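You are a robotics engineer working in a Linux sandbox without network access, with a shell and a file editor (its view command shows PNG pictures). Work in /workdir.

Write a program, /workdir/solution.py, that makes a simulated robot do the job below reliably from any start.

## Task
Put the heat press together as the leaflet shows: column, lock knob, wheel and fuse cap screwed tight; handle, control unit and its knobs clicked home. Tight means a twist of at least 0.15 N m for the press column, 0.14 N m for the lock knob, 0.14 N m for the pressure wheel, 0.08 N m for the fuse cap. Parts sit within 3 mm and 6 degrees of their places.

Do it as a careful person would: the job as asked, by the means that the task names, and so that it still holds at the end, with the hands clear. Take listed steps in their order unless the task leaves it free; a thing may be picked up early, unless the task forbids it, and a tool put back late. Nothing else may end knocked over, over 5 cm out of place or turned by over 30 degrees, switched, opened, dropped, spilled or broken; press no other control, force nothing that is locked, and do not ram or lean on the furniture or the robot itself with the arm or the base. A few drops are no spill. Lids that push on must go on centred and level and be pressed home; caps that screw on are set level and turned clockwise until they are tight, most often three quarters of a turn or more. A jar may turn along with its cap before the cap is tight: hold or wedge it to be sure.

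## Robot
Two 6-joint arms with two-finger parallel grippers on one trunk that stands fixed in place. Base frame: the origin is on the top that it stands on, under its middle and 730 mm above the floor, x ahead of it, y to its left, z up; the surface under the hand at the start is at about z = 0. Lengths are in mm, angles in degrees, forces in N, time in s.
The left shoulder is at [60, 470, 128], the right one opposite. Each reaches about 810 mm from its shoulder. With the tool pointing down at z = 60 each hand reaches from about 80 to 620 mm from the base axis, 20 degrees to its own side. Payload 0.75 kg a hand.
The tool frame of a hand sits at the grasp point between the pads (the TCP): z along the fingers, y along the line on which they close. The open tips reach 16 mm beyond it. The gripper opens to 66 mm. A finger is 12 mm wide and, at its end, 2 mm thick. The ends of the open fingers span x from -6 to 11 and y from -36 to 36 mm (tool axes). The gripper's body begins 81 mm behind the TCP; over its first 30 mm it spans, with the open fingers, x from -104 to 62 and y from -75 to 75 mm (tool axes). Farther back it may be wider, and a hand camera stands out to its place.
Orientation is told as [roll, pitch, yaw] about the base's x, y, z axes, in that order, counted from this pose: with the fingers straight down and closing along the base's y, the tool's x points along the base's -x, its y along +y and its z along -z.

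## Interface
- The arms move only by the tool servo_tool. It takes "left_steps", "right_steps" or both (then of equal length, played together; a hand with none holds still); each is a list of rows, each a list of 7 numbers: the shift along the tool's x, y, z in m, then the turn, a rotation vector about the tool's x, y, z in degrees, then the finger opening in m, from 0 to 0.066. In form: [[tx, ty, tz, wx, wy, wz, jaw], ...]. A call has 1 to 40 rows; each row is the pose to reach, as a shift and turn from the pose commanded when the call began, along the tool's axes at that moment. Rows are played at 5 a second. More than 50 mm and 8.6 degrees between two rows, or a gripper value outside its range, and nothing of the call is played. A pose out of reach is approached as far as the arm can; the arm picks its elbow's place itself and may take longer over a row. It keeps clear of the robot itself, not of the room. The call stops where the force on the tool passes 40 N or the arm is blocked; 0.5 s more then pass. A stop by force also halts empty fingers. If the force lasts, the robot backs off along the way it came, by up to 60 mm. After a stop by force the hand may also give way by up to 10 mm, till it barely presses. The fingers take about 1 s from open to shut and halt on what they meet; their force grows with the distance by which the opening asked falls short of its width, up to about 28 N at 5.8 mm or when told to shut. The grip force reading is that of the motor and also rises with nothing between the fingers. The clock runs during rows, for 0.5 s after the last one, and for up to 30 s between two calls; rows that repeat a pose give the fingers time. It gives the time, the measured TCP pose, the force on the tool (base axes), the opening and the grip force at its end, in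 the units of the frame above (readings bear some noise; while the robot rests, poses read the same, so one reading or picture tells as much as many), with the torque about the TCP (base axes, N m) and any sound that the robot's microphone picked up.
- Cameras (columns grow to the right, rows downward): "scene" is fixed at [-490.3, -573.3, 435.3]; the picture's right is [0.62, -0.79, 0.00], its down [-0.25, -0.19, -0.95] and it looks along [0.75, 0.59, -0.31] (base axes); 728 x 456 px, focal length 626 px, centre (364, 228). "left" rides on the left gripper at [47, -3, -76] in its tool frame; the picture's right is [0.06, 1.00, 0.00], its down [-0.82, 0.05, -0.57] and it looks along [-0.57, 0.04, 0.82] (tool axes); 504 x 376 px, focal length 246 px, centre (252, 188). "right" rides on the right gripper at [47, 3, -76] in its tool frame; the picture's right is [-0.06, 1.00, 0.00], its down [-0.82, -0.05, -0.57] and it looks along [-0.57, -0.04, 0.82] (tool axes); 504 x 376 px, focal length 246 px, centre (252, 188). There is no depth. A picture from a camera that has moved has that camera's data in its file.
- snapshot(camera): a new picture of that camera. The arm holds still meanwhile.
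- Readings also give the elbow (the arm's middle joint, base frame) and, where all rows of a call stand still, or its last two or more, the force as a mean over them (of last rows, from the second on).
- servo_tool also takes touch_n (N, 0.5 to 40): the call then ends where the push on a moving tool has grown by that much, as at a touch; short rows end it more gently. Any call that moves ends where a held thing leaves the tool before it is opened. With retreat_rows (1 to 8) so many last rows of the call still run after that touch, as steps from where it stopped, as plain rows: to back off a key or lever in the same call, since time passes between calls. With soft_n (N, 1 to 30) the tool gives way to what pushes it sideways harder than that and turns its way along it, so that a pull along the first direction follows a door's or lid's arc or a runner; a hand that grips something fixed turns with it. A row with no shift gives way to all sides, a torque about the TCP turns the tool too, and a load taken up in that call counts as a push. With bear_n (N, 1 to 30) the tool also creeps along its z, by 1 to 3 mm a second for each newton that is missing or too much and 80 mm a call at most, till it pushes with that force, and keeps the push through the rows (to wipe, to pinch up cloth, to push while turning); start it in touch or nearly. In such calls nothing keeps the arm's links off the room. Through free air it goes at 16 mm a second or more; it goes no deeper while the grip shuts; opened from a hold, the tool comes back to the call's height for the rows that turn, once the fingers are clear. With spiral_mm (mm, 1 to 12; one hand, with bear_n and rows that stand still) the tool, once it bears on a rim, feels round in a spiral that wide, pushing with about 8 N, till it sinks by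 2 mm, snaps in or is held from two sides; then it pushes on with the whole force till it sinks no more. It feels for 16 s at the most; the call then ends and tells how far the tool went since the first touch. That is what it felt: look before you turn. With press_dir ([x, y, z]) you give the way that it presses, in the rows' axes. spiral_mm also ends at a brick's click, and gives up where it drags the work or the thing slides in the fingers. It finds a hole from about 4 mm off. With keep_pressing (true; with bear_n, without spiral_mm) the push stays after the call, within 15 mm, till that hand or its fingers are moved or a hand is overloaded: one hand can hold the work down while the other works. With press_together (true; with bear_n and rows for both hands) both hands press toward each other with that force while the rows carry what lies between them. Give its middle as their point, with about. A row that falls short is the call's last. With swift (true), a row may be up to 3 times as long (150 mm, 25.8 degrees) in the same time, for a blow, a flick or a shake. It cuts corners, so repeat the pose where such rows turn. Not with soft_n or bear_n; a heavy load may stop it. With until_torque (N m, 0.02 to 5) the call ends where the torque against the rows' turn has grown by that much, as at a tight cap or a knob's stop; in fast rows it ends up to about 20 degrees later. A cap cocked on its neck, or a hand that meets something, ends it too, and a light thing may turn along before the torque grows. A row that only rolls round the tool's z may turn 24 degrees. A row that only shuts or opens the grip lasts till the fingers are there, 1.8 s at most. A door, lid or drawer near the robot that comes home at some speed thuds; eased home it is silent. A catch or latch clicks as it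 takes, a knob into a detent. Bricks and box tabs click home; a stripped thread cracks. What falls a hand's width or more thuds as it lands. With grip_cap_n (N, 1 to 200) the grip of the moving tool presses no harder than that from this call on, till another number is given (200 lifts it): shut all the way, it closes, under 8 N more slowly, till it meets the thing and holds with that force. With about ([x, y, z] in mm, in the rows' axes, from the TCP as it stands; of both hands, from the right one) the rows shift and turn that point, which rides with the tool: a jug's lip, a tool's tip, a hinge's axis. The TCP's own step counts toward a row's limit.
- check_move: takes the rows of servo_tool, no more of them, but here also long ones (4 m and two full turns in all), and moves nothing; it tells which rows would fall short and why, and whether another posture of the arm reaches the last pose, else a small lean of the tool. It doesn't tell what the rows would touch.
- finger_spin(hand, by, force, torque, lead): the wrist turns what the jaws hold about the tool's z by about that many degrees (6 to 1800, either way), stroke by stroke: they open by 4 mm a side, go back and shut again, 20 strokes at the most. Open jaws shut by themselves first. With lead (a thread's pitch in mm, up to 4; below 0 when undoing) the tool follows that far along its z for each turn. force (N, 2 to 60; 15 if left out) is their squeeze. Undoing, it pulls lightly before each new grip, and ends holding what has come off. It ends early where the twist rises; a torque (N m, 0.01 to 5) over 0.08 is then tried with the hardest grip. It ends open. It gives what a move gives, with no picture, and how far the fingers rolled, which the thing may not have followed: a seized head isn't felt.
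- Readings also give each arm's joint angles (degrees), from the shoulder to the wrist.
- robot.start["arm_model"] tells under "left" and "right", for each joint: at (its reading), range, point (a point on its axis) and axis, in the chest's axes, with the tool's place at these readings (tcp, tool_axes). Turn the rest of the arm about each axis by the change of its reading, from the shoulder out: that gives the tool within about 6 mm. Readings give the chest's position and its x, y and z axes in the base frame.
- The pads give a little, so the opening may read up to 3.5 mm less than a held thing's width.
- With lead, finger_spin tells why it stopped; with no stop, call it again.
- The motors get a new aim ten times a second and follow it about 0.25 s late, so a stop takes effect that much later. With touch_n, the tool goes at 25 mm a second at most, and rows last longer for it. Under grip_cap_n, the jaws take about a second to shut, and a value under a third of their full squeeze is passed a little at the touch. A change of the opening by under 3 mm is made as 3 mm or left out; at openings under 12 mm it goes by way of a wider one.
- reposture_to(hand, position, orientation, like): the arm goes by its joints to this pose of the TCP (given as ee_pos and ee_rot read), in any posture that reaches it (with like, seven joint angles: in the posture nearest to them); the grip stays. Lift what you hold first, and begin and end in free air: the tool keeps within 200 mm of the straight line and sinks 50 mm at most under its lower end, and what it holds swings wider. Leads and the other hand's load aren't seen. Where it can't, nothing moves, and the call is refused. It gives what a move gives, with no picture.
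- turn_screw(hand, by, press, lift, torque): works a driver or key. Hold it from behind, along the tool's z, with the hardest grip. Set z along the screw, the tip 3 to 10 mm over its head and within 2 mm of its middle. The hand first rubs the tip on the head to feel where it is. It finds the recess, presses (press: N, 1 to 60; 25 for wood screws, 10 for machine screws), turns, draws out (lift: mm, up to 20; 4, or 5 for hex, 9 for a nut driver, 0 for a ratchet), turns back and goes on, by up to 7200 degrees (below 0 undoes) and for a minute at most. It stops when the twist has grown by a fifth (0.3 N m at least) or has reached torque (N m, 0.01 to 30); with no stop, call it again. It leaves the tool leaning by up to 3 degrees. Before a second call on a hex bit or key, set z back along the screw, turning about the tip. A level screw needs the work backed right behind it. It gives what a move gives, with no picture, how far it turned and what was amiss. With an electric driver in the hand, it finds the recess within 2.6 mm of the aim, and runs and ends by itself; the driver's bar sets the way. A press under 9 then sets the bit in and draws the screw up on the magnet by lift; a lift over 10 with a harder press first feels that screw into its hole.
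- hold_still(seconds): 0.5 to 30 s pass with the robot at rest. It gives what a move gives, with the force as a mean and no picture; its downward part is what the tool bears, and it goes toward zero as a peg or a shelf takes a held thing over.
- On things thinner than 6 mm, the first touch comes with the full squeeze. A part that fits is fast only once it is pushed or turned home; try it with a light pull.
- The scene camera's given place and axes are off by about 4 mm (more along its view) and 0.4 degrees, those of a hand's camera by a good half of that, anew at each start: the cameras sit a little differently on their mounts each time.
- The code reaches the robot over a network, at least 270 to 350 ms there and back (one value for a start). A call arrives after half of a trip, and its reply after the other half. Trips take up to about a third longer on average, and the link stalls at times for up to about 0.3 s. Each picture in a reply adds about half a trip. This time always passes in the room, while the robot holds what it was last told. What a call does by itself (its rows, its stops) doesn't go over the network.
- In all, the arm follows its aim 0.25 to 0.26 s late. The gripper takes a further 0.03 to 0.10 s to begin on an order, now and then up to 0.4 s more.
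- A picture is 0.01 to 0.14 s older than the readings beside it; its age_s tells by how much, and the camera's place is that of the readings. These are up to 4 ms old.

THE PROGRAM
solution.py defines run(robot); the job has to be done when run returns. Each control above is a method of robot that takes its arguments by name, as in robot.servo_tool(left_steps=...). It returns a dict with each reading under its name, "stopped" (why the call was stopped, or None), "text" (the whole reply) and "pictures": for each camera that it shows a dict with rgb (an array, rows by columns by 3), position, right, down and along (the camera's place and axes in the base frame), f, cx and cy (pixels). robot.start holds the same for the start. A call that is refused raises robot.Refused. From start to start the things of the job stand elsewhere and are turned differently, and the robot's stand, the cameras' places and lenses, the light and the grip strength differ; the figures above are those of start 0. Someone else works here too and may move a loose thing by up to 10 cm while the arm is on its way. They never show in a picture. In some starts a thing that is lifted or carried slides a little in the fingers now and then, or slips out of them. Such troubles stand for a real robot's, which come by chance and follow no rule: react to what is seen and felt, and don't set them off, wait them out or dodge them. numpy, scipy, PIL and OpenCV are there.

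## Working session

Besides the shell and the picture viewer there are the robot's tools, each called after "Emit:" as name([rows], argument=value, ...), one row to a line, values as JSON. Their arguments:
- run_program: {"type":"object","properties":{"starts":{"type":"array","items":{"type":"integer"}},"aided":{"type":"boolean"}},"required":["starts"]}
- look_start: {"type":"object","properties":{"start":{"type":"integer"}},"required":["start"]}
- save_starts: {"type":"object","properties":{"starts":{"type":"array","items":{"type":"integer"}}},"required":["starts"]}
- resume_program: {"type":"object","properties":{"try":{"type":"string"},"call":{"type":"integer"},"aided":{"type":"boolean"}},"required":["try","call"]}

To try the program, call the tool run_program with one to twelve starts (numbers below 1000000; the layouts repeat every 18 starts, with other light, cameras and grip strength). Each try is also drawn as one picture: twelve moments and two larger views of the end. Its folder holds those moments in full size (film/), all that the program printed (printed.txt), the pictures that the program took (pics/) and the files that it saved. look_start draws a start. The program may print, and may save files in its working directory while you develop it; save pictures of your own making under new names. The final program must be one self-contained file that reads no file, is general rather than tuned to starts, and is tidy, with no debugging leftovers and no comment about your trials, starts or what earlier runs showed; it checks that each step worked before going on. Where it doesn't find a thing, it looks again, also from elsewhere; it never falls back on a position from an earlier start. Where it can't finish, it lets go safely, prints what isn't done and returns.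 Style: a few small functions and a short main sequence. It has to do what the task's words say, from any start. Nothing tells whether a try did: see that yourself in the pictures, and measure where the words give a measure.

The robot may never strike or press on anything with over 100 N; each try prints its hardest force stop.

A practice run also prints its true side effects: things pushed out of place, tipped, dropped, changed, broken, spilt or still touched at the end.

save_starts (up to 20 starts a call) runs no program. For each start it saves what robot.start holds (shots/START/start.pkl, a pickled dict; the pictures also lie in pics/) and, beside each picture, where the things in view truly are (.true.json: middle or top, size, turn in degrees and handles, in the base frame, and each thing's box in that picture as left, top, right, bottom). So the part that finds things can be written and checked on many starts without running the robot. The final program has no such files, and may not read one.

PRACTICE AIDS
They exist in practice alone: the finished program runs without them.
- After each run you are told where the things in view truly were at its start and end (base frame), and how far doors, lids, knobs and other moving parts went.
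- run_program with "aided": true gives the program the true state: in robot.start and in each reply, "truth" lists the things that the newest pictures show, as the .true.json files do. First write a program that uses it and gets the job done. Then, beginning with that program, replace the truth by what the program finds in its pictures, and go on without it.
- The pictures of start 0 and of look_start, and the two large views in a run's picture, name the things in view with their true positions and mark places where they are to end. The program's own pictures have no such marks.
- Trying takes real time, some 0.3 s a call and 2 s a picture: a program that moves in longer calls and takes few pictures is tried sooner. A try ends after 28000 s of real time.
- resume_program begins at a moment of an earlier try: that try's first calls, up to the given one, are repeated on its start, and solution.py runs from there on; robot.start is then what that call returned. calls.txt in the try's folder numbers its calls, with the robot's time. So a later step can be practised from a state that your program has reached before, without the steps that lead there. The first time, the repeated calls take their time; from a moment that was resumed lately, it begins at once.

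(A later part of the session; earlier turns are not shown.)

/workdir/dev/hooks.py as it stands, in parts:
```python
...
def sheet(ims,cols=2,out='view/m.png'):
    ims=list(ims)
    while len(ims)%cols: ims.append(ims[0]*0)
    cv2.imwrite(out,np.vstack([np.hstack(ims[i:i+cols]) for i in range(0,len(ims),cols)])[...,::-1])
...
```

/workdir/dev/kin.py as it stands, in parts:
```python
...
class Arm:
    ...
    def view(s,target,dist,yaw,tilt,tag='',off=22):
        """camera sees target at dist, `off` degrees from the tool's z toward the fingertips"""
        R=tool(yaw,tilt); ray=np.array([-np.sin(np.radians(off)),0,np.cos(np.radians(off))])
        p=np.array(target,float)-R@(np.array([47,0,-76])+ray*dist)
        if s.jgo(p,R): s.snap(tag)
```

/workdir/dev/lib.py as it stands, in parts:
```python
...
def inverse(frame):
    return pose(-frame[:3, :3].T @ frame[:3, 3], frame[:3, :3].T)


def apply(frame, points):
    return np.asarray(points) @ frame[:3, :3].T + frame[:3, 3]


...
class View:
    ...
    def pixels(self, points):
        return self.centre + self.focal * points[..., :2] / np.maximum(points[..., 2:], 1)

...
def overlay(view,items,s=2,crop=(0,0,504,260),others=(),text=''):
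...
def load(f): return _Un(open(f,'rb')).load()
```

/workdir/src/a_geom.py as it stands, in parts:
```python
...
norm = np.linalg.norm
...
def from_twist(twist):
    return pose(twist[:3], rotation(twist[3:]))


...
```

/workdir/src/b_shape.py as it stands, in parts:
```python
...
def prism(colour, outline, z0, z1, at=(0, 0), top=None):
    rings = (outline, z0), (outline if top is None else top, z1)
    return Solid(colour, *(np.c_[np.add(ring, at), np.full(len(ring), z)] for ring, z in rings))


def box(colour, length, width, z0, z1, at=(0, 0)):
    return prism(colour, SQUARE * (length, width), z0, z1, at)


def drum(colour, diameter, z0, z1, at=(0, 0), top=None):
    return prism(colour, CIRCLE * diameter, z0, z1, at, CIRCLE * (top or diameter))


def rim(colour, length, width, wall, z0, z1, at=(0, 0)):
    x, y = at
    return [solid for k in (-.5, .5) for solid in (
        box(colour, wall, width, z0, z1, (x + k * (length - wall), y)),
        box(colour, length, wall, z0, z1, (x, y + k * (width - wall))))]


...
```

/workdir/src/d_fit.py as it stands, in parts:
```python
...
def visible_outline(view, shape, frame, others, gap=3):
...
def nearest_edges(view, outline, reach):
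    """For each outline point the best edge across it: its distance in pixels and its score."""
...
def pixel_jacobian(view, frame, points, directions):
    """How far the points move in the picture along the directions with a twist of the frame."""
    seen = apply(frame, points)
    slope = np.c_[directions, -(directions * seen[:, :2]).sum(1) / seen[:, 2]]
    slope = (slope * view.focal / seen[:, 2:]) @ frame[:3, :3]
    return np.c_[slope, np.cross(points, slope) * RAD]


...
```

```bash
cd /workdir && cat dev/mk.sh dev/hooks.py dev/e5.py dev/e6.py dev/mont.py
```

```text
#!/bin/bash
# usage: dev/mk.sh [dev files...]  -> solution.py = src/* + hooks + files ; always refreshes dev/lib.py (src + hooks)
cd /workdir; cat src/*.py dev/hooks.py > dev/lib.py; cat dev/lib.py "$@" > solution.py; python3 -m py_compile solution.py
# ======== dev hooks (not part of the final program)
import pickle as _pk, time as _time, os as _os
np.set_printoptions(suppress=True,linewidth=220,precision=2)
_out=None
def P(*a):
    global _out
    if _out is None: _out=open('out.txt','w')
    print(*a,file=_out,flush=True)
class Rec:
    def __init__(s,r): s._r=r; s.start=r.start; s.Refused=r.Refused; s.n=0; s.log=[('start',{},r.start)]; s.truth={t['name']:t for t in r.start.get('truth') or []}
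    def __getattr__(s,k):
        f=getattr(s._r,k)
        def g(**kw):
            s.n+=1
            try: d=f(**kw)
            except s.Refused as e: P('   REFUSED',s.n,k,str(e)[:300]); raise
            s.log.append((k,kw,d)); s.truth.update({t['name']:t for t in d.get('truth') or []})
            x=[l for l in d['text'].split('\n') if not l.startswith(('right_','left_','chest','left joints','right joints','truth','time_s','taken','stops so far'))]
            if x: P('   [%d %s t=%s]'%(s.n,k,d.get('time_s')),' / '.join(x)[:400])
            return d
        return g
    def __reduce__(s): return (dict,())
    def dump(s): _pk.dump(s.log,open('rec.pkl','wb'))
def tpose(robot,name):
    t=robot.truth[name]; return shift(t['centre'][0],t['centre'][1],t['foot_top_z'][0])@turn(z=t['yaw'])
def tstr(robot,name):
    t=robot.truth.get(name); return t and '%s %s yaw %s tilt %s z %s'%(name,t['centre'],t['yaw'],t['tilt'],t['foot_top_z'])
def overlay(view,items,s=2,crop=(0,0,504,260),others=(),text=''):
    im=view.image*(1-.5*(cv2.morphologyEx(view.hidden,cv2.MORPH_GRADIENT,np.ones((2,2)))[...,None]*np.array([-4,1,1])))
    im=cv2.resize(np.clip(im,0,255).astype(np.uint8),None,fx=s,fy=s,interpolation=cv2.INTER_CUBIC); C=inverse(view.camera)
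    for i,(shape,T) in enumerate(items):
        o=visible_outline(view,shape,C@T,[(a,C@b) for a,b in list(others)+items[:i]+items[i+1:]])
        if len(o.points)<2: continue
        g,sc=nearest_edges(view,o,1.5)
        for uv,a,b in zip(o.pixels,g,sc): cv2.circle(im,tuple(np.round(((uv+.5)*s-.5)*8).astype(int).tolist()),6,(0,255,0) if b>.25 and abs(a)<1 else (255,0,255),-1,cv2.LINE_AA,3)
    im=im[int(crop[1]*s):int(crop[3]*s),int(crop[0]*s):int(crop[2]*s)].copy()
    if text: cv2.rectangle(im,(0,0),(7*len(text),13),(0,0,0),-1); cv2.putText(im,text,(1,10),0,.38,(255,255,0))
    return im
def sheet(ims,cols=2,out='view/m.png'):
    ims=list(ims)
    while len(ims)%cols: ims.append(ims[0]*0)
    cv2.imwrite(out,np.vstack([np.hstack(ims[i:i+cols]) for i in range(0,len(ims),cols)])[...,::-1])
def _vget(s): d=dict(s.__dict__); d['image']=np.clip(d['image']*.85+.5,0,255).astype(np.uint8); return d
def _vset(s,d): s.__dict__.update(d); s.image=d['image'].astype(np.float32)/np.float32(.85)
View.__getstate__=_vget; View.__setstate__=_vset
class _Pk(_pk.Pickler):
    def persistent_id(s,o): return o.__name__ if isinstance(o,type) and globals().get(o.__name__) is o and o.__module__==View.__module__ else None
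class _Un(_pk.Unpickler):
    def persistent_load(s,n): return globals()[n]
def save(o,f): _Pk(open(f,'wb')).dump(o)
def load(f): return _Un(open(f,'rb')).load()
def toolpose(p,yaw,tilt=0,roll=0,spin=0): return pose(p)@turn(z=yaw)@turn(y=-tilt)@turn(x=roll)@turn(z=spin)@TOOL_DOWN
def viewpose(h,target,dist,spin,tilt=0,roll=0,off=17):
    T=toolpose(target,heading(np.array(target)-SHOULDER[h.side]),tilt,roll,spin)
    return T@pose(-(np.array([47,0,-76])+dist*np.array([-np.sin(off*RAD),0,np.cos(off*RAD)])))
def startup(robot,views):
    hands=[Hand(robot,s) for s in ('left','right')]
    for h in hands: h.take_command(); h.swing(toolpose([280,-400*SIGN[h.side],260],0))
    lm=Landmark(tpose(robot,'heat press base'))
    for h in hands:
        n=0
        for dist,spin,tilt,roll in ((300,0,15,0),(270,-70,10,15),(250,-140,15,-10),(260,0,30,-20),(270,70,5,-15),(250,140,15,15)):
            for extra in range(0,50,5):
                T=viewpose(h,lm.pose[:3,3]+[0,0,15],dist,spin,tilt+extra,roll)
                if comfortable(h.posture(T)) and T[2,3]>120 and T[0,3]<410: break
            else: continue
            h.swing(T); v=h.look()
            if n<2: P('fingers',find_fingers(v)); calibrate(hands,[lm]); v.hidden=v.finger_mask()
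            n+=1
            r=fit(v,BASE,lm.pose,sight_doubt(v,lm.pose)+spread((2,2,.1,.1,.1,1)))
            P(h.side,'base',round(r.quality,2),r.count,to_twist(inverse(lm.pose)@r.pose))
            if r.quality>.5: lm.add(v,r,200); calibrate(hands,[lm],4)
            views.append(('heat press base',v,tpose(robot,'heat press base')))
        P(h.errors); h.swing(toolpose([280,-400*SIGN[h.side],260],0))
    P(to_twist(lm.pose))
    return hands,lm
def run(robot):
    robot=Rec(robot); views=[]; P(_os.getcwd(),_os.path.exists('/workdir/NOTES.md'))
    hands,lm=startup(robot,views)
    for h,names in zip(hands,(['press column','press arm','heater head','silicone pad','lower platen','spacer tube','coil spring'],['control unit','handle rod','fuse','time knob','fuse cap','heat knob','handle grip','lock knob','pressure wheel'])):
        for n in names:
            if n not in robot.truth: continue
            t=robot.truth[n]; c=np.array(t['centre']); top=t['foot_top_z'][1]; a=heading(c-SHOULDER[h.side])
            h.swing(toolpose([c[0],c[1],200],a)); views.append((n,h.look(),tpose(robot,n)))
            for spin,ht,back in ((0,50,45),(100,35,25),(-100,35,25),(0,25,0)):
                T=toolpose([c[0],c[1],max(top+ht,100 if h.side=='left' else 0)],a+spin)@shift(x=back)
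                if not comfortable(h.posture(T)): continue
                h.swing(T); m0=h.tool[:3,3]-T[:3,3]; k=robot.n
                if back==0: h.settle(T); P(n,'first',m0,'settled',h.tool[:3,3]-T[:3,3],robot.n-k,h.lag.ravel())
                views.append((n,h.look(),tpose(robot,n)))
                if back==0: P('   creep',h.tool[:3,3]-T[:3,3])
            h.line(toolpose([c[0],c[1],200],a),40)
        h.swing(toolpose([280,-400*SIGN[h.side],260],0))
    save((hands,lm,views,robot.truth),'state.pkl')
import sys,glob,numpy as np
from PIL import Image,ImageDraw
def mont(files,out,cols=3,rot=False,scale=1,crop=None):
    ims=[]
    for f in files:
        im=Image.open(f).convert('RGB')
        if crop: im=im.crop(crop)
        if rot: im=im.rotate(180)
        if scale!=1: im=im.resize((int(im.width*scale),int(im.height*scale)),Image.LANCZOS)
        d=ImageDraw.Draw(im); lab='/'.join([f.split('/')[1][-12:],f.split('/')[-1][:-4]]) if f.count('/')>1 else f
        d.rectangle((0,0,6*len(lab)+4,12),fill=(0,0,0)); d.text((2,0),lab,fill=(255,255,0)); ims.append(im)
    w=max(i.width for i in ims);h=max(i.height for i in ims)
    M=Image.new('RGB',(w*min(cols,len(ims)),h*((len(ims)+cols-1)//cols)))
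    for k,i in enumerate(ims): M.paste(i,(w*(k%cols),h*(k//cols)))
    M.save(out)
if __name__=='__main__':
    import argparse
    a=argparse.ArgumentParser();a.add_argument('files',nargs='+');a.add_argument('-o',default='view/m.png');a.add_argument('-c',type=int,default=3);a.add_argument('-r',action='store_true');a.add_argument('-s',type=float,default=1);a.add_argument('--crop',default=None)
    a=a.parse_args(); mont(a.files,a.o,a.c,a.r,a.s,tuple(map(int,a.crop.split(','))) if a.crop else None)
```

```bash
cd /workdir && cat > dev/show.py <<'EOF'
import sys; sys.path.insert(0,'/workdir/dev')
from lib import *
def crop(view,T,h,size=60,s=4,items=None):
    c=view.pixels(apply(inverse(view.camera)@T,np.array([[0,0,h]])))[0]
    im=overlay(view,items or [],s,(0,0,504,376))
    im=cv2.copyMakeBorder(im,*[400*s]*4,cv2.BORDER_CONSTANT)
    u,v=(np.clip(c,-100,600)+400)*s
    return im[int(v)-size*s:int(v)+size*s,int(u)-size*s:int(u)+size*s][::-1,::-1]
S={k:load('/workdir/runs/008_start%d/state.pkl'%k) for k in (8,2,13)}
if __name__=='__main__':
    for k,(hands,lm,views,truth) in S.items():
        from collections import Counter
        print(k,Counter(n for n,_,_ in views))
    for n,t in S[8][3].items(): print(n,t)
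EOF
python3 dev/show.py
```

```text
8 Counter({'heat press base': 12, 'press column': 5, 'press arm': 5, 'heater head': 5, 'silicone pad': 5, 'lower platen': 5, 'spacer tube': 5, 'coil spring': 5, 'control unit': 5, 'handle rod': 5, 'fuse': 5, 'time knob': 5, 'fuse cap': 5, 'heat knob': 5, 'handle grip': 5, 'lock knob': 5, 'pressure wheel': 5})
2 Counter({'heat press base': 12, 'press column': 5, 'press arm': 5, 'heater head': 5, 'silicone pad': 5, 'lower platen': 5, 'spacer tube': 5, 'coil spring': 5, 'control unit': 5, 'handle rod': 5, 'fuse': 5, 'time knob': 5, 'fuse cap': 5, 'heat knob': 5, 'handle grip': 5, 'lock knob': 5, 'pressure wheel': 5})
13 Counter({'heat press base': 12, 'press column': 5, 'press arm': 5, 'heater head': 5, 'silicone pad': 5, 'lower platen': 5, 'spacer tube': 5, 'coil spring': 5, 'control unit': 5, 'handle rod': 5, 'fuse': 5, 'time knob': 5, 'fuse cap': 5, 'heat knob': 5, 'handle grip': 5, 'lock knob': 5, 'pressure wheel': 5})
heat press base {'name': 'heat press base', 'centre': [348.0, 76.0, 25.0], 'size': [240.0, 210.0, 49.0], 'yaw': -96.0, 'tilt': 0, 'foot_top_z': [0.0, 49.0]}
lower platen {'name': 'lower platen', 'centre': [232.0, 442.0, 15.0], 'size': [120.0, 56.0, 19.0], 'yaw': -90.0, 'tilt': 0, 'foot_top_z': [5.0, 24.0]}
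silicone pad {'name': 'silicone pad', 'centre': [315.0, 442.0, 11.0], 'size': [113.0, 49.0, 12.0], 'yaw': -90.0, 'tilt': 0, 'foot_top_z': [5.0, 17.0]}
heater head {'name': 'heater head', 'centre': [400.0, 442.0, 54.0], 'size': [116.0, 54.0, 97.0], 'yaw': -90.0, 'tilt': 0, 'foot_top_z': [5.0, 102.0]}
coil spring {'name': 'coil spring', 'centre': [127.0, 290.0, 13.0], 'size': [24.0, 24.0, 26.0], 'yaw': -40.0, 'tilt': 0, 'foot_top_z': [0.0, 26.0]}
spacer tube {'name': 'spacer tube', 'centre': [239.0, 290.0, 45.0], 'size': [35.0, 35.0, 79.0], 'yaw': 20.0, 'tilt': 0, 'foot_top_z': [5.0, 84.0]}
press arm {'name': 'press arm', 'centre': [475.0, 417.0, 18.0], 'size': [40.0, 150.0, 26.0], 'yaw': 0.0, 'tilt': 0, 'foot_top_z': [5.0, 31.0]}
fuse {'name': 'fuse', 'centre': [385.0, -285.0, 21.0], 'size': [6.0, 6.0, 32.0], 'yaw': -90.0, 'tilt': 0, 'foot_top_z': [5.0, 37.0]}
press column {'name': 'press column', 'centre': [465.0, 298.0, 73.0], 'size': [24.0, 24.0, 132.0], 'yaw': -90.0, 'tilt': 0, 'foot_top_z': [7.0, 139.0]}
lock knob {'name': 'lock knob', 'centre': [210.0, -150.0, 17.0], 'size': [32.0, 32.0, 23.0], 'yaw': -93.0, 'tilt': 0, 'foot_top_z': [5.0, 28.0]}
pressure wheel {'name': 'pressure wheel', 'centre': [144.0, -221.0, 12.0], 'size': [46.0, 46.0, 23.0], 'yaw': 151.0, 'tilt': 0, 'foot_top_z': [0.0, 23.0]}
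handle rod {'name': 'handle rod', 'centre': [460.0, -285.0, 48.0], 'size': [10.0, 10.0, 85.0], 'yaw': -90.0, 'tilt': 0, 'foot_top_z': [5.0, 90.0]}
handle grip {'name': 'handle grip', 'centre': [216.0, -100.0, 18.0], 'size': [27.0, 27.0, 46.0], 'yaw': 102.0, 'tilt': 88, 'foot_top_z': [4.0, 32.0]}
control unit {'name': 'control unit', 'centre': [425.0, -125.0, 34.0], 'size': [56.0, 110.0, 57.0], 'yaw': -90.0, 'tilt': 0, 'foot_top_z': [5.0, 62.0]}
heat knob {'name': 'heat knob', 'centre': [281.0, -86.0, 13.0], 'size': [22.0, 22.0, 16.0], 'yaw': -137.0, 'tilt': 0, 'foot_top_z': [5.0, 21.0]}
time knob {'name': 'time knob', 'centre': [342.0, -257.0, 13.0], 'size': [22.0, 22.0, 16.0], 'yaw': 121.0, 'tilt': 0, 'foot_top_z': [5.0, 21.0]}
fuse cap {'name': 'fuse cap', 'centre': [292.0, -282.0, 12.0], 'size': [21.0, 21.0, 14.0], 'yaw': -85.0, 'tilt': 0, 'foot_top_z': [5.0, 19.0]}
platen tray {'name': 'platen tray', 'centre': [350.0, 390.0, 10.0], 'size': [260.0, 320.0, 19.0], 'yaw': -90.0, 'tilt': 0, 'foot_top_z': [0.0, 19.0]}
heat press leaflet {'name': 'heat press leaflet', 'centre': [615.0, 95.0, 133.0], 'size': [420.0, 193.0, 265.0], 'yaw': -90.0, 'tilt': 0, 'foot_top_z': [0.0, 265.0]}
control tray {'name': 'control tray', 'centre': [350.0, -200.0, 13.0], 'size': [260.0, 320.0, 25.0], 'yaw': -90.0, 'tilt': 0, 'foot_top_z': [0.0, 25.0]}
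```

```bash
cd /workdir && cat > /tmp/a.py <<'EOF'
import sys; sys.path.insert(0,'/workdir/dev')
from show import *
ims=[]
for n,h,size in (('press column',90,80),('press arm',15,130),('heater head',50,130),('lower platen',15,130)):
    vs=[(v,T) for k in (8,) for m,v,T in S[k][2] if m==n]
    for v,T in vs[:4]:
        ims.append(cv2.resize(crop(v,T,h,size,2),(380,380),interpolation=cv2.INTER_AREA))
sheet(ims,4)
EOF
python3 /tmp/a.py
```

```text
(no output)
```

View /workdir/view/m.png

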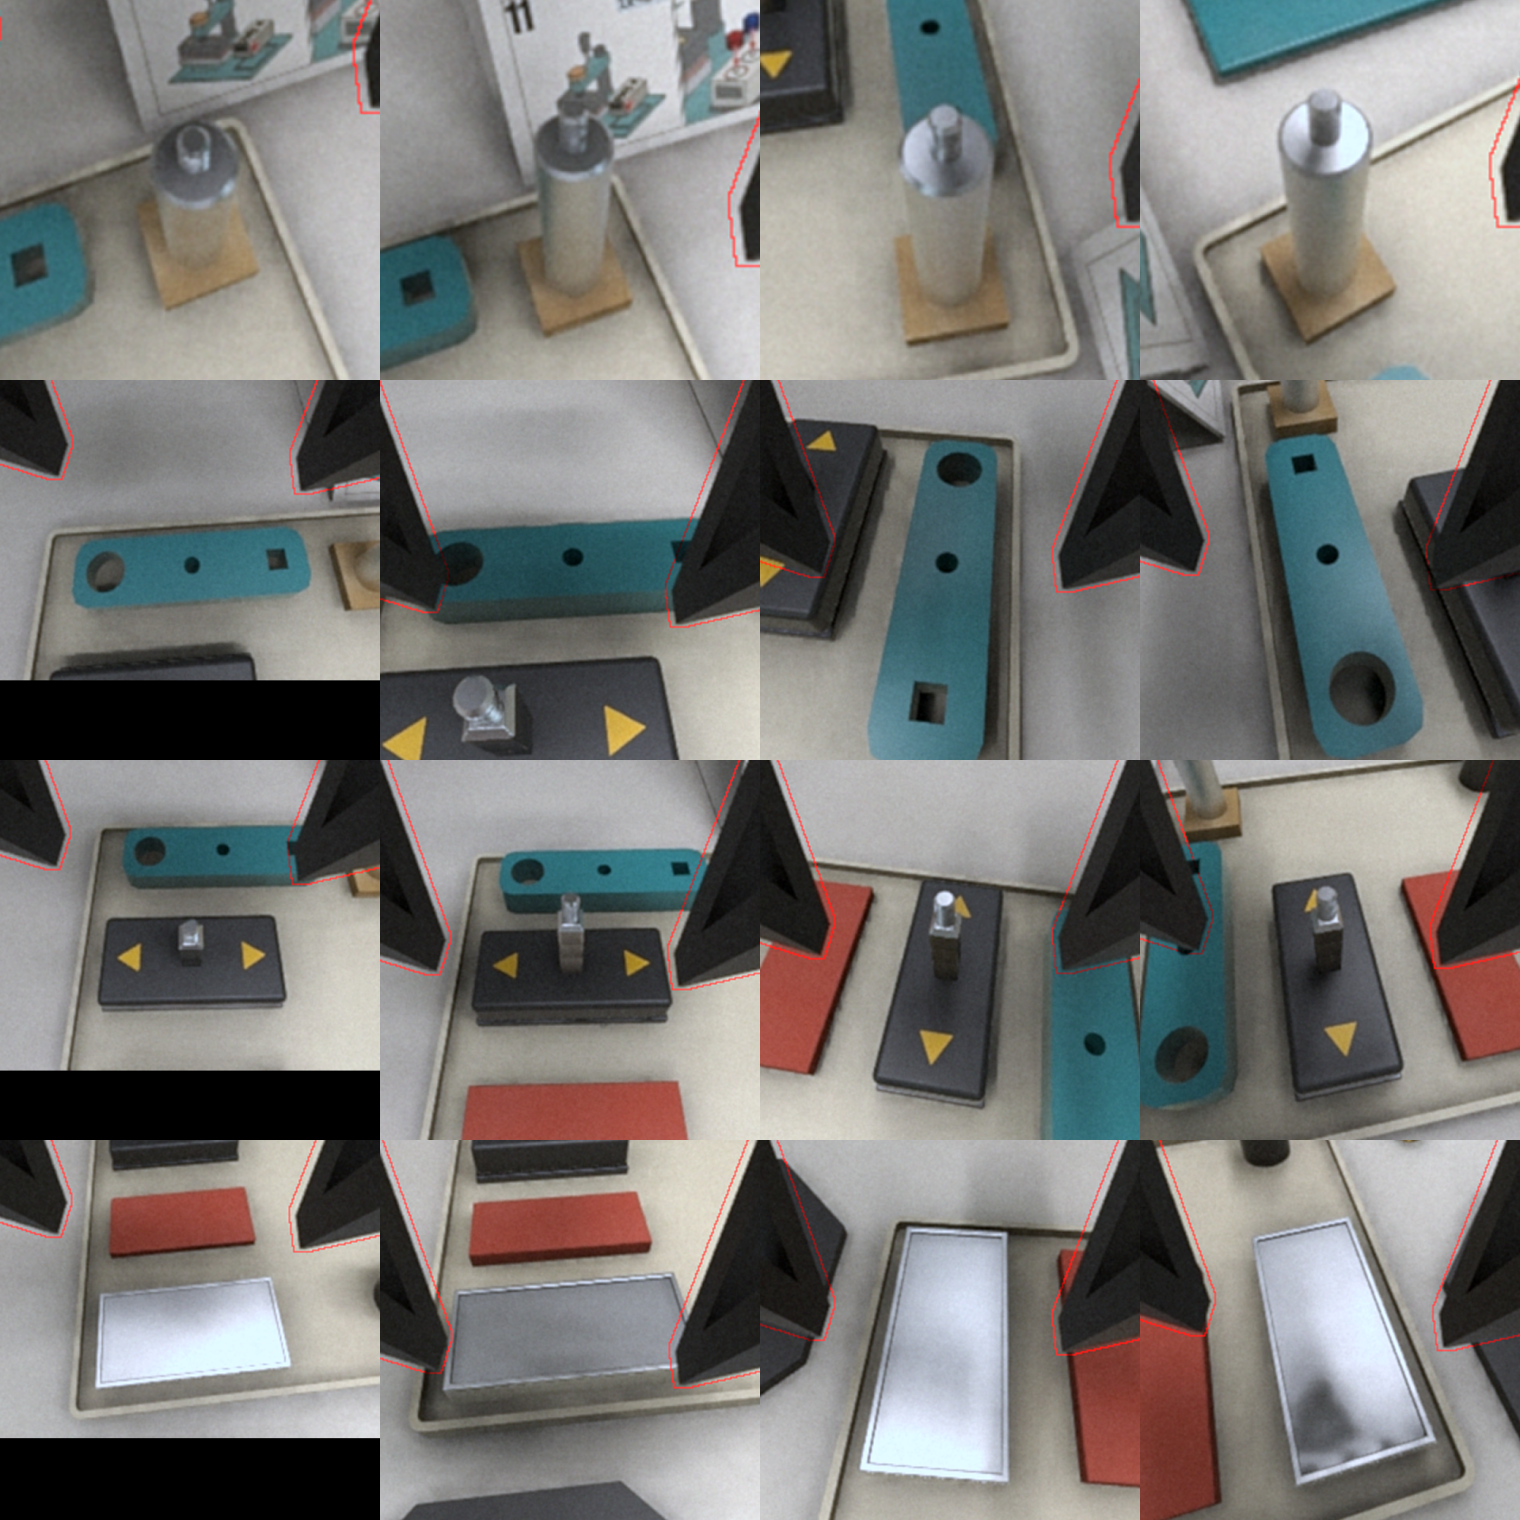

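```bash
cd /workdir && cat > /tmp/a.py <<'EOF'
import sys; sys.path.insert(0,'/workdir/dev')
from show import *
ims=[]
for n,h,size,idx in (('control unit',30,120,(1,2,3,4)),('spacer tube',45,65,(1,2)),('coil spring',13,30,(1,4)),('handle rod',45,60,(1,3)),('fuse',18,36,(1,3)),('time knob',8,30,(1,4)),('fuse cap',8,30,(1,4)),('lock knob',10,42,(1,4)),('pressure wheel',10,55,(1,4)),('handle grip',14,55,(1,2,3,4))):
    vs=[(v,T) for k in (8,) for m,v,T in S[k][2] if m==n]
    for i in idx:
        v,T=vs[i]
        ims.append(cv2.resize(crop(v,T,h,size,3),(260,260),interpolation=cv2.INTER_CUBIC if size<45 else cv2.INTER_AREA))
sheet(ims,6)
EOF
python3 /tmp/a.py
```

```text
(no output)
```

View /workdir/view/m.png

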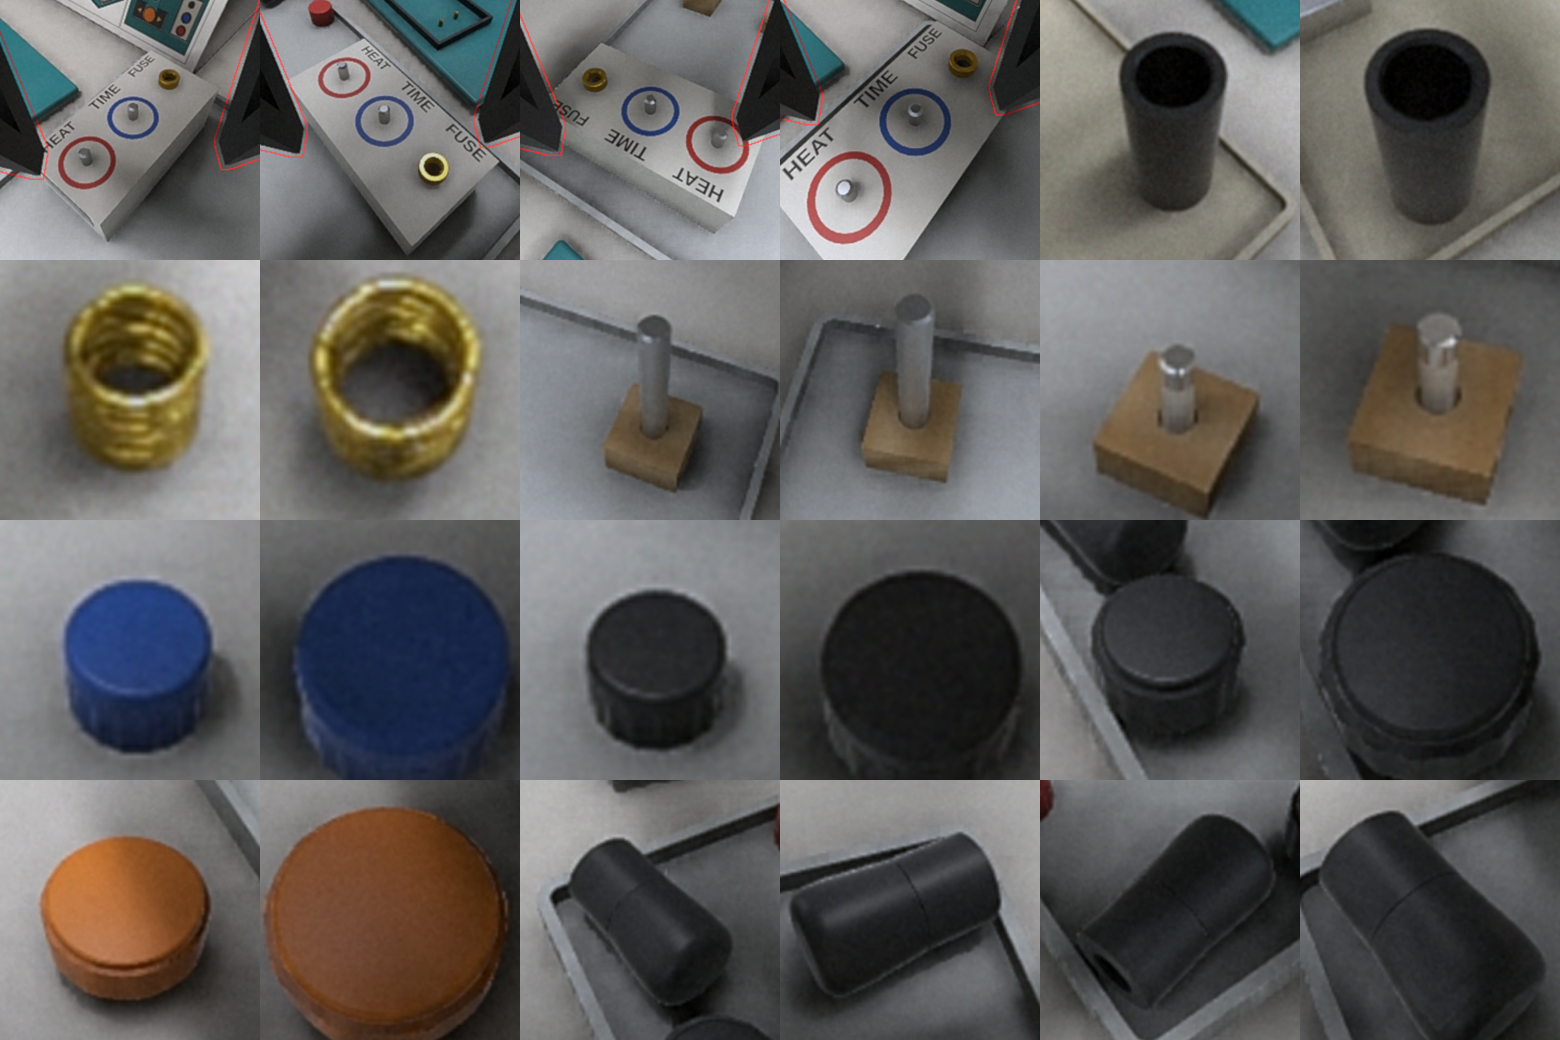

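```bash
cd /workdir && cat > dev/dimfit.py <<'EOF'
import sys; sys.path.insert(0,'/workdir/dev')
from show import *
def edges_of(shape): return np.vstack([s.edges for s in shape])
def dimfit(make,dims,groups,fixed=(),iters=(6,4,3,2,2,1.5,1.5),sig=(.5,.5,.5,.15,.15,.15),psig=(3,3,.3,.2,.2,2),dsig=3,verbose=True):
    """groups: list of (T, [views])"""
    names=[k for k in dims if k not in fixed]; d0=dict(dims); dims=dict(dims)
    Ts=[T.copy() for T,_ in groups]; vs=[(g,v) for g,(T,V) in enumerate(groups) for v in V]
    tw=np.zeros((len(vs),6)); pw=np.zeros((len(Ts),6)); n=len(names); N=n+6*len(Ts)+6*len(vs)
    for reach in iters:
        shape=make(**dims); E=edges_of(shape)
        dE=[(edges_of(make(**{**dims,k:dims[k]+.01}))-E)/.01 for k in names]
        A=np.zeros((N,N)); b=np.zeros(N); q=[]
        for i,(g,v) in enumerate(vs):
            F=inverse(v.camera)@Ts[g]@from_twist(pw[g])@from_twist(tw[i])
            o=visible_outline(v,shape,F,[],2)
            if len(o.points)<8: q.append(0); continue
            gaps,sc=nearest_edges(v,o,reach); J=pixel_jacobian(v,F,o.points,o.normals)
            sp=E[:,3:6]-E[:,:3]; t=np.clip(((o.points[:,None]-E[:,:3])*sp).sum(2)/((sp**2).sum(1)+1e-9),0,1)
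            e=norm(E[:,:3]+t[...,None]*sp-o.points[:,None],axis=2).argmin(1); t=t[np.arange(len(e)),e][:,None]
            Jd=np.array([((d[e,:3]*(1-t)+d[e,3:6]*t)*J[:,:3]).sum(1) for d in dE]).T.reshape(len(e),n)
            idx=np.r_[0:n,n+6*g+np.arange(6),n+6*len(Ts)+6*i+np.arange(6)]; JJ=np.c_[Jd,J,J]
            w=sc**2/(1+(gaps/(reach*.4))**2)
            A[np.ix_(idx,idx)]+=JJ.T@(JJ*w[:,None]); b[idx]+=JJ.T@(w*gaps); q.append(np.mean(((abs(gaps)<1)&(sc>.25))[o.border]))
        x=np.r_[[dims[k]-d0[k] for k in names],pw.ravel(),tw.ravel()]
        pr=1/np.r_[[dsig]*n,np.tile(psig,len(Ts)),np.tile(sig,len(vs))]**2
        C=np.linalg.inv(A+np.diag(pr)); s=C@(b-pr*x)
        for k,z in zip(names,s): dims[k]+=z
        pw+=s[n:n+6*len(Ts)].reshape(-1,6); tw+=s[n+6*len(Ts):].reshape(-1,6)
    if verbose:
        print(' '.join('%s=%.1f(%.1f)'%(k,dims[k],C[i,i]**.5) for i,k in enumerate(names))); print(' q',np.round(q,2),'\n pose',pw.round(1).tolist(),'view rms',np.sqrt((tw**2).mean(0)))
    return dims,[(v,make(**dims),Ts[g]@from_twist(pw[g])@from_twist(tw[i])) for i,(g,v) in enumerate(vs)]
def groups(name,starts=(8,2,13),yaw=None):
    out=[]
    for k in starts:
        L=[(v,T) for m,v,T in S[k][2] if m==name]; T=L[-1][1]
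        out.append((T,[v for v,t in L if norm(t-T)<.5]))
    return out
def octagon(l,w,c,d=None):
    d=c if d is None else d
    x,y=l/2,w/2; return np.array([(x,y-d),(x-c,y),(c-x,y),(-x,y-d),(-x,d-y),(c-x,-y),(x-c,-y),(x,d-y)])
def pics(res,h,size,idx,px=380): return [cv2.resize(crop(res[i][0],res[i][2],h,size,max(2,px//size//2+1),[(res[i][1],res[i][2])]),(px,px),interpolation=cv2.INTER_AREA) for i in idx]
EOF
cat > /tmp/a.py <<'EOF'
import sys; sys.path.insert(0,'/workdir/dev')
from dimfit import *
ims=[]
def col(D,z1,z2,d2,d,top,bw,bh): return [box('wood',bw,bw,-2,bh),drum('metal',D,bh,z1),drum('metal',D,z1,z2,top=d2),drum('metal',d,z2,top)]
d,r=dimfit(col,dict(D=24,z1=115,z2=120,d2=10,d=8,top=132,bw=38,bh=16),groups('press column')); ims+=pics(r,90,80,(1,2,3,8))
def arm(W,L,c,e,H,y1,d1,y2,d2,y3,s): return [prism('teal',octagon(W,L,c,e),0,H),drum('hole',d1,H,H+.05,(0,y1)),drum('hole',d2,H,H+.05,(0,y2)),box('hole',s,s,H,H+.05,(0,y3))]
d,r=dimfit(arm,dict(W=40,L=150,c=7,e=7,H=26,y1=56,d1=25,y2=0,d2=10,y3=-56,s=13),groups('press arm')); ims+=pics(r,15,130,(0,2,3,8))
def head(L,W,z0,H,l,w,s,z1,d,top,t0,t1,tw): 
    tri=np.array([(t1,0),(t0,tw),(t0,-tw)])
    return [box('black',l,w,0,z0),box('black',L,W,z0,H),box('metal',s,s,H,z1),drum('metal',d,z1,top),prism('yellow',tri,H,H+.05),prism('yellow',-tri,H,H+.05)]
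d,r=dimfit(head,dict(L=112,W=50,z0=6,H=30,l=116,w=54,s=12,z1=85,d=8,top=97,t0=31,t1=45,tw=8),groups('heater head')); ims+=pics(r,50,130,(1,2,3,8))
def platen(L,W,H,wall,h): return [box('metal',L,W,0,h),*rim('metal',L,W,wall,h,H)]
d,r=dimfit(platen,dict(L=120,W=56,H=19,wall=2.5,h=16),groups('lower platen')); ims+=pics(r,15,130,(1,2))
def pad(L,W,H): return [box('red',L,W,0,H)]
d,r=dimfit(pad,dict(L=113,W=49,H=12),groups('silicone pad')); ims+=pics(r,15,130,(1,2))
sheet(ims,4)
EOF
time python3 /tmp/a.py
```

```text
D=23.7(0.1) z1=114.2(0.4) z2=119.8(0.8) d2=8.4(0.4) d=7.2(0.2) top=133.6(0.5) bw=40.5(0.2) bh=11.0(0.6)
 q [0.7  0.86 0.8  0.74 0.65 0.55 0.56 0.74 0.66 0.48 0.71 0.65 0.45 0.43 0.52] 
 pose [[2.3, -0.2, -0.0, 0.1, -0.2, -0.1], [-4.1, 2.0, -0.0, 0.3, 0.8, 0.3], [-0.3, -5.3, 0.0, -1.0, 0.0, -0.3]] view rms [0.13 0.23 0.09 0.09 0.07 0.01]
W=40.2(0.1) L=150.3(0.2) c=5.2(0.2) e=9.3(0.2) H=25.6(0.2) y1=55.2(0.1) d1=24.4(0.1) y2=0.1(0.1) d2=10.2(0.1) y3=-55.2(0.1) s=12.5(0.1)
 q [0.92 1.   0.97 0.96 0.89 0.88 0.94 0.94 0.97 0.91 0.48 0.05 0.37 0.14 0.12] 
 pose [[-0.2, -2.1, 0.4, -0.2, -0.1, 0.0], [1.1, 4.2, -0.1, -0.0, 0.2, 0.3], [-1.7, 1.1, -0.6, -0.2, -0.1, -0.0]] view rms [0.96 0.24 0.35 0.03 0.05 0.03]
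L=112.4(0.2) W=50.2(0.1) z0=1.1(0.7) H=28.7(0.5) l=114.0(0.3) w=54.2(0.2) s=11.9(0.1) z1=83.3(0.5) d=6.3(0.2) top=96.6(0.4) t0=32.5(0.1) t1=46.9(0.3) tw=8.2(0.1)
 q [0.9  0.89 0.74 0.77 0.89 0.91 0.87 0.67 0.78 0.91 0.54 0.4  0.17 0.16 0.5 ] 
 pose [[1.3, -0.0, 0.3, -0.1, 0.0, -0.0], [-3.4, 1.3, 0.1, -0.2, -0.2, 0.3], [0.0, -3.4, -0.5, 0.1, -0.3, -0.4]] view rms [0.59 0.2  0.71 0.04 0.07 0.02]
L=120.4(0.2) W=56.2(0.1) H=15.1(0.3) wall=-0.1(0.0) h=13.9(0.3)
 q [0.89 0.83 0.85 0.92 0.68 0.89 0.9  0.73 0.8  0.83 0.95 0.59 0.56 0.8  0.6 ] 
 pose [[1.1, 0.1, 0.9, -0.2, 0.3, -0.1], [-1.9, 1.4, -0.3, -0.3, 0.1, 0.4], [-0.9, -3.5, 0.2, 0.1, -0.0, -0.5]] view rms [0.7  0.87 0.97 0.06 0.08 0.06]
L=113.7(0.2) W=49.2(0.1) H=10.1(0.2)
 q [1.   1.   1.   1.   1.   1.   0.99 1.   1.   1.   1.   0.99 0.99 1.   0.6 ] 
 pose [[1.8, 0.0, 0.2, -0.1, -0.1, -0.0], [-3.4, 1.3, 0.4, -0.1, -0.1, 0.3], [0.1, -6.2, -0.4, -0.1, -0.1, -0.3]] view rms [0.14 0.25 0.28 0.02 0.02 0.02]
real	0m5.301s
user	0m7.820s
sys	0m0.555s
```

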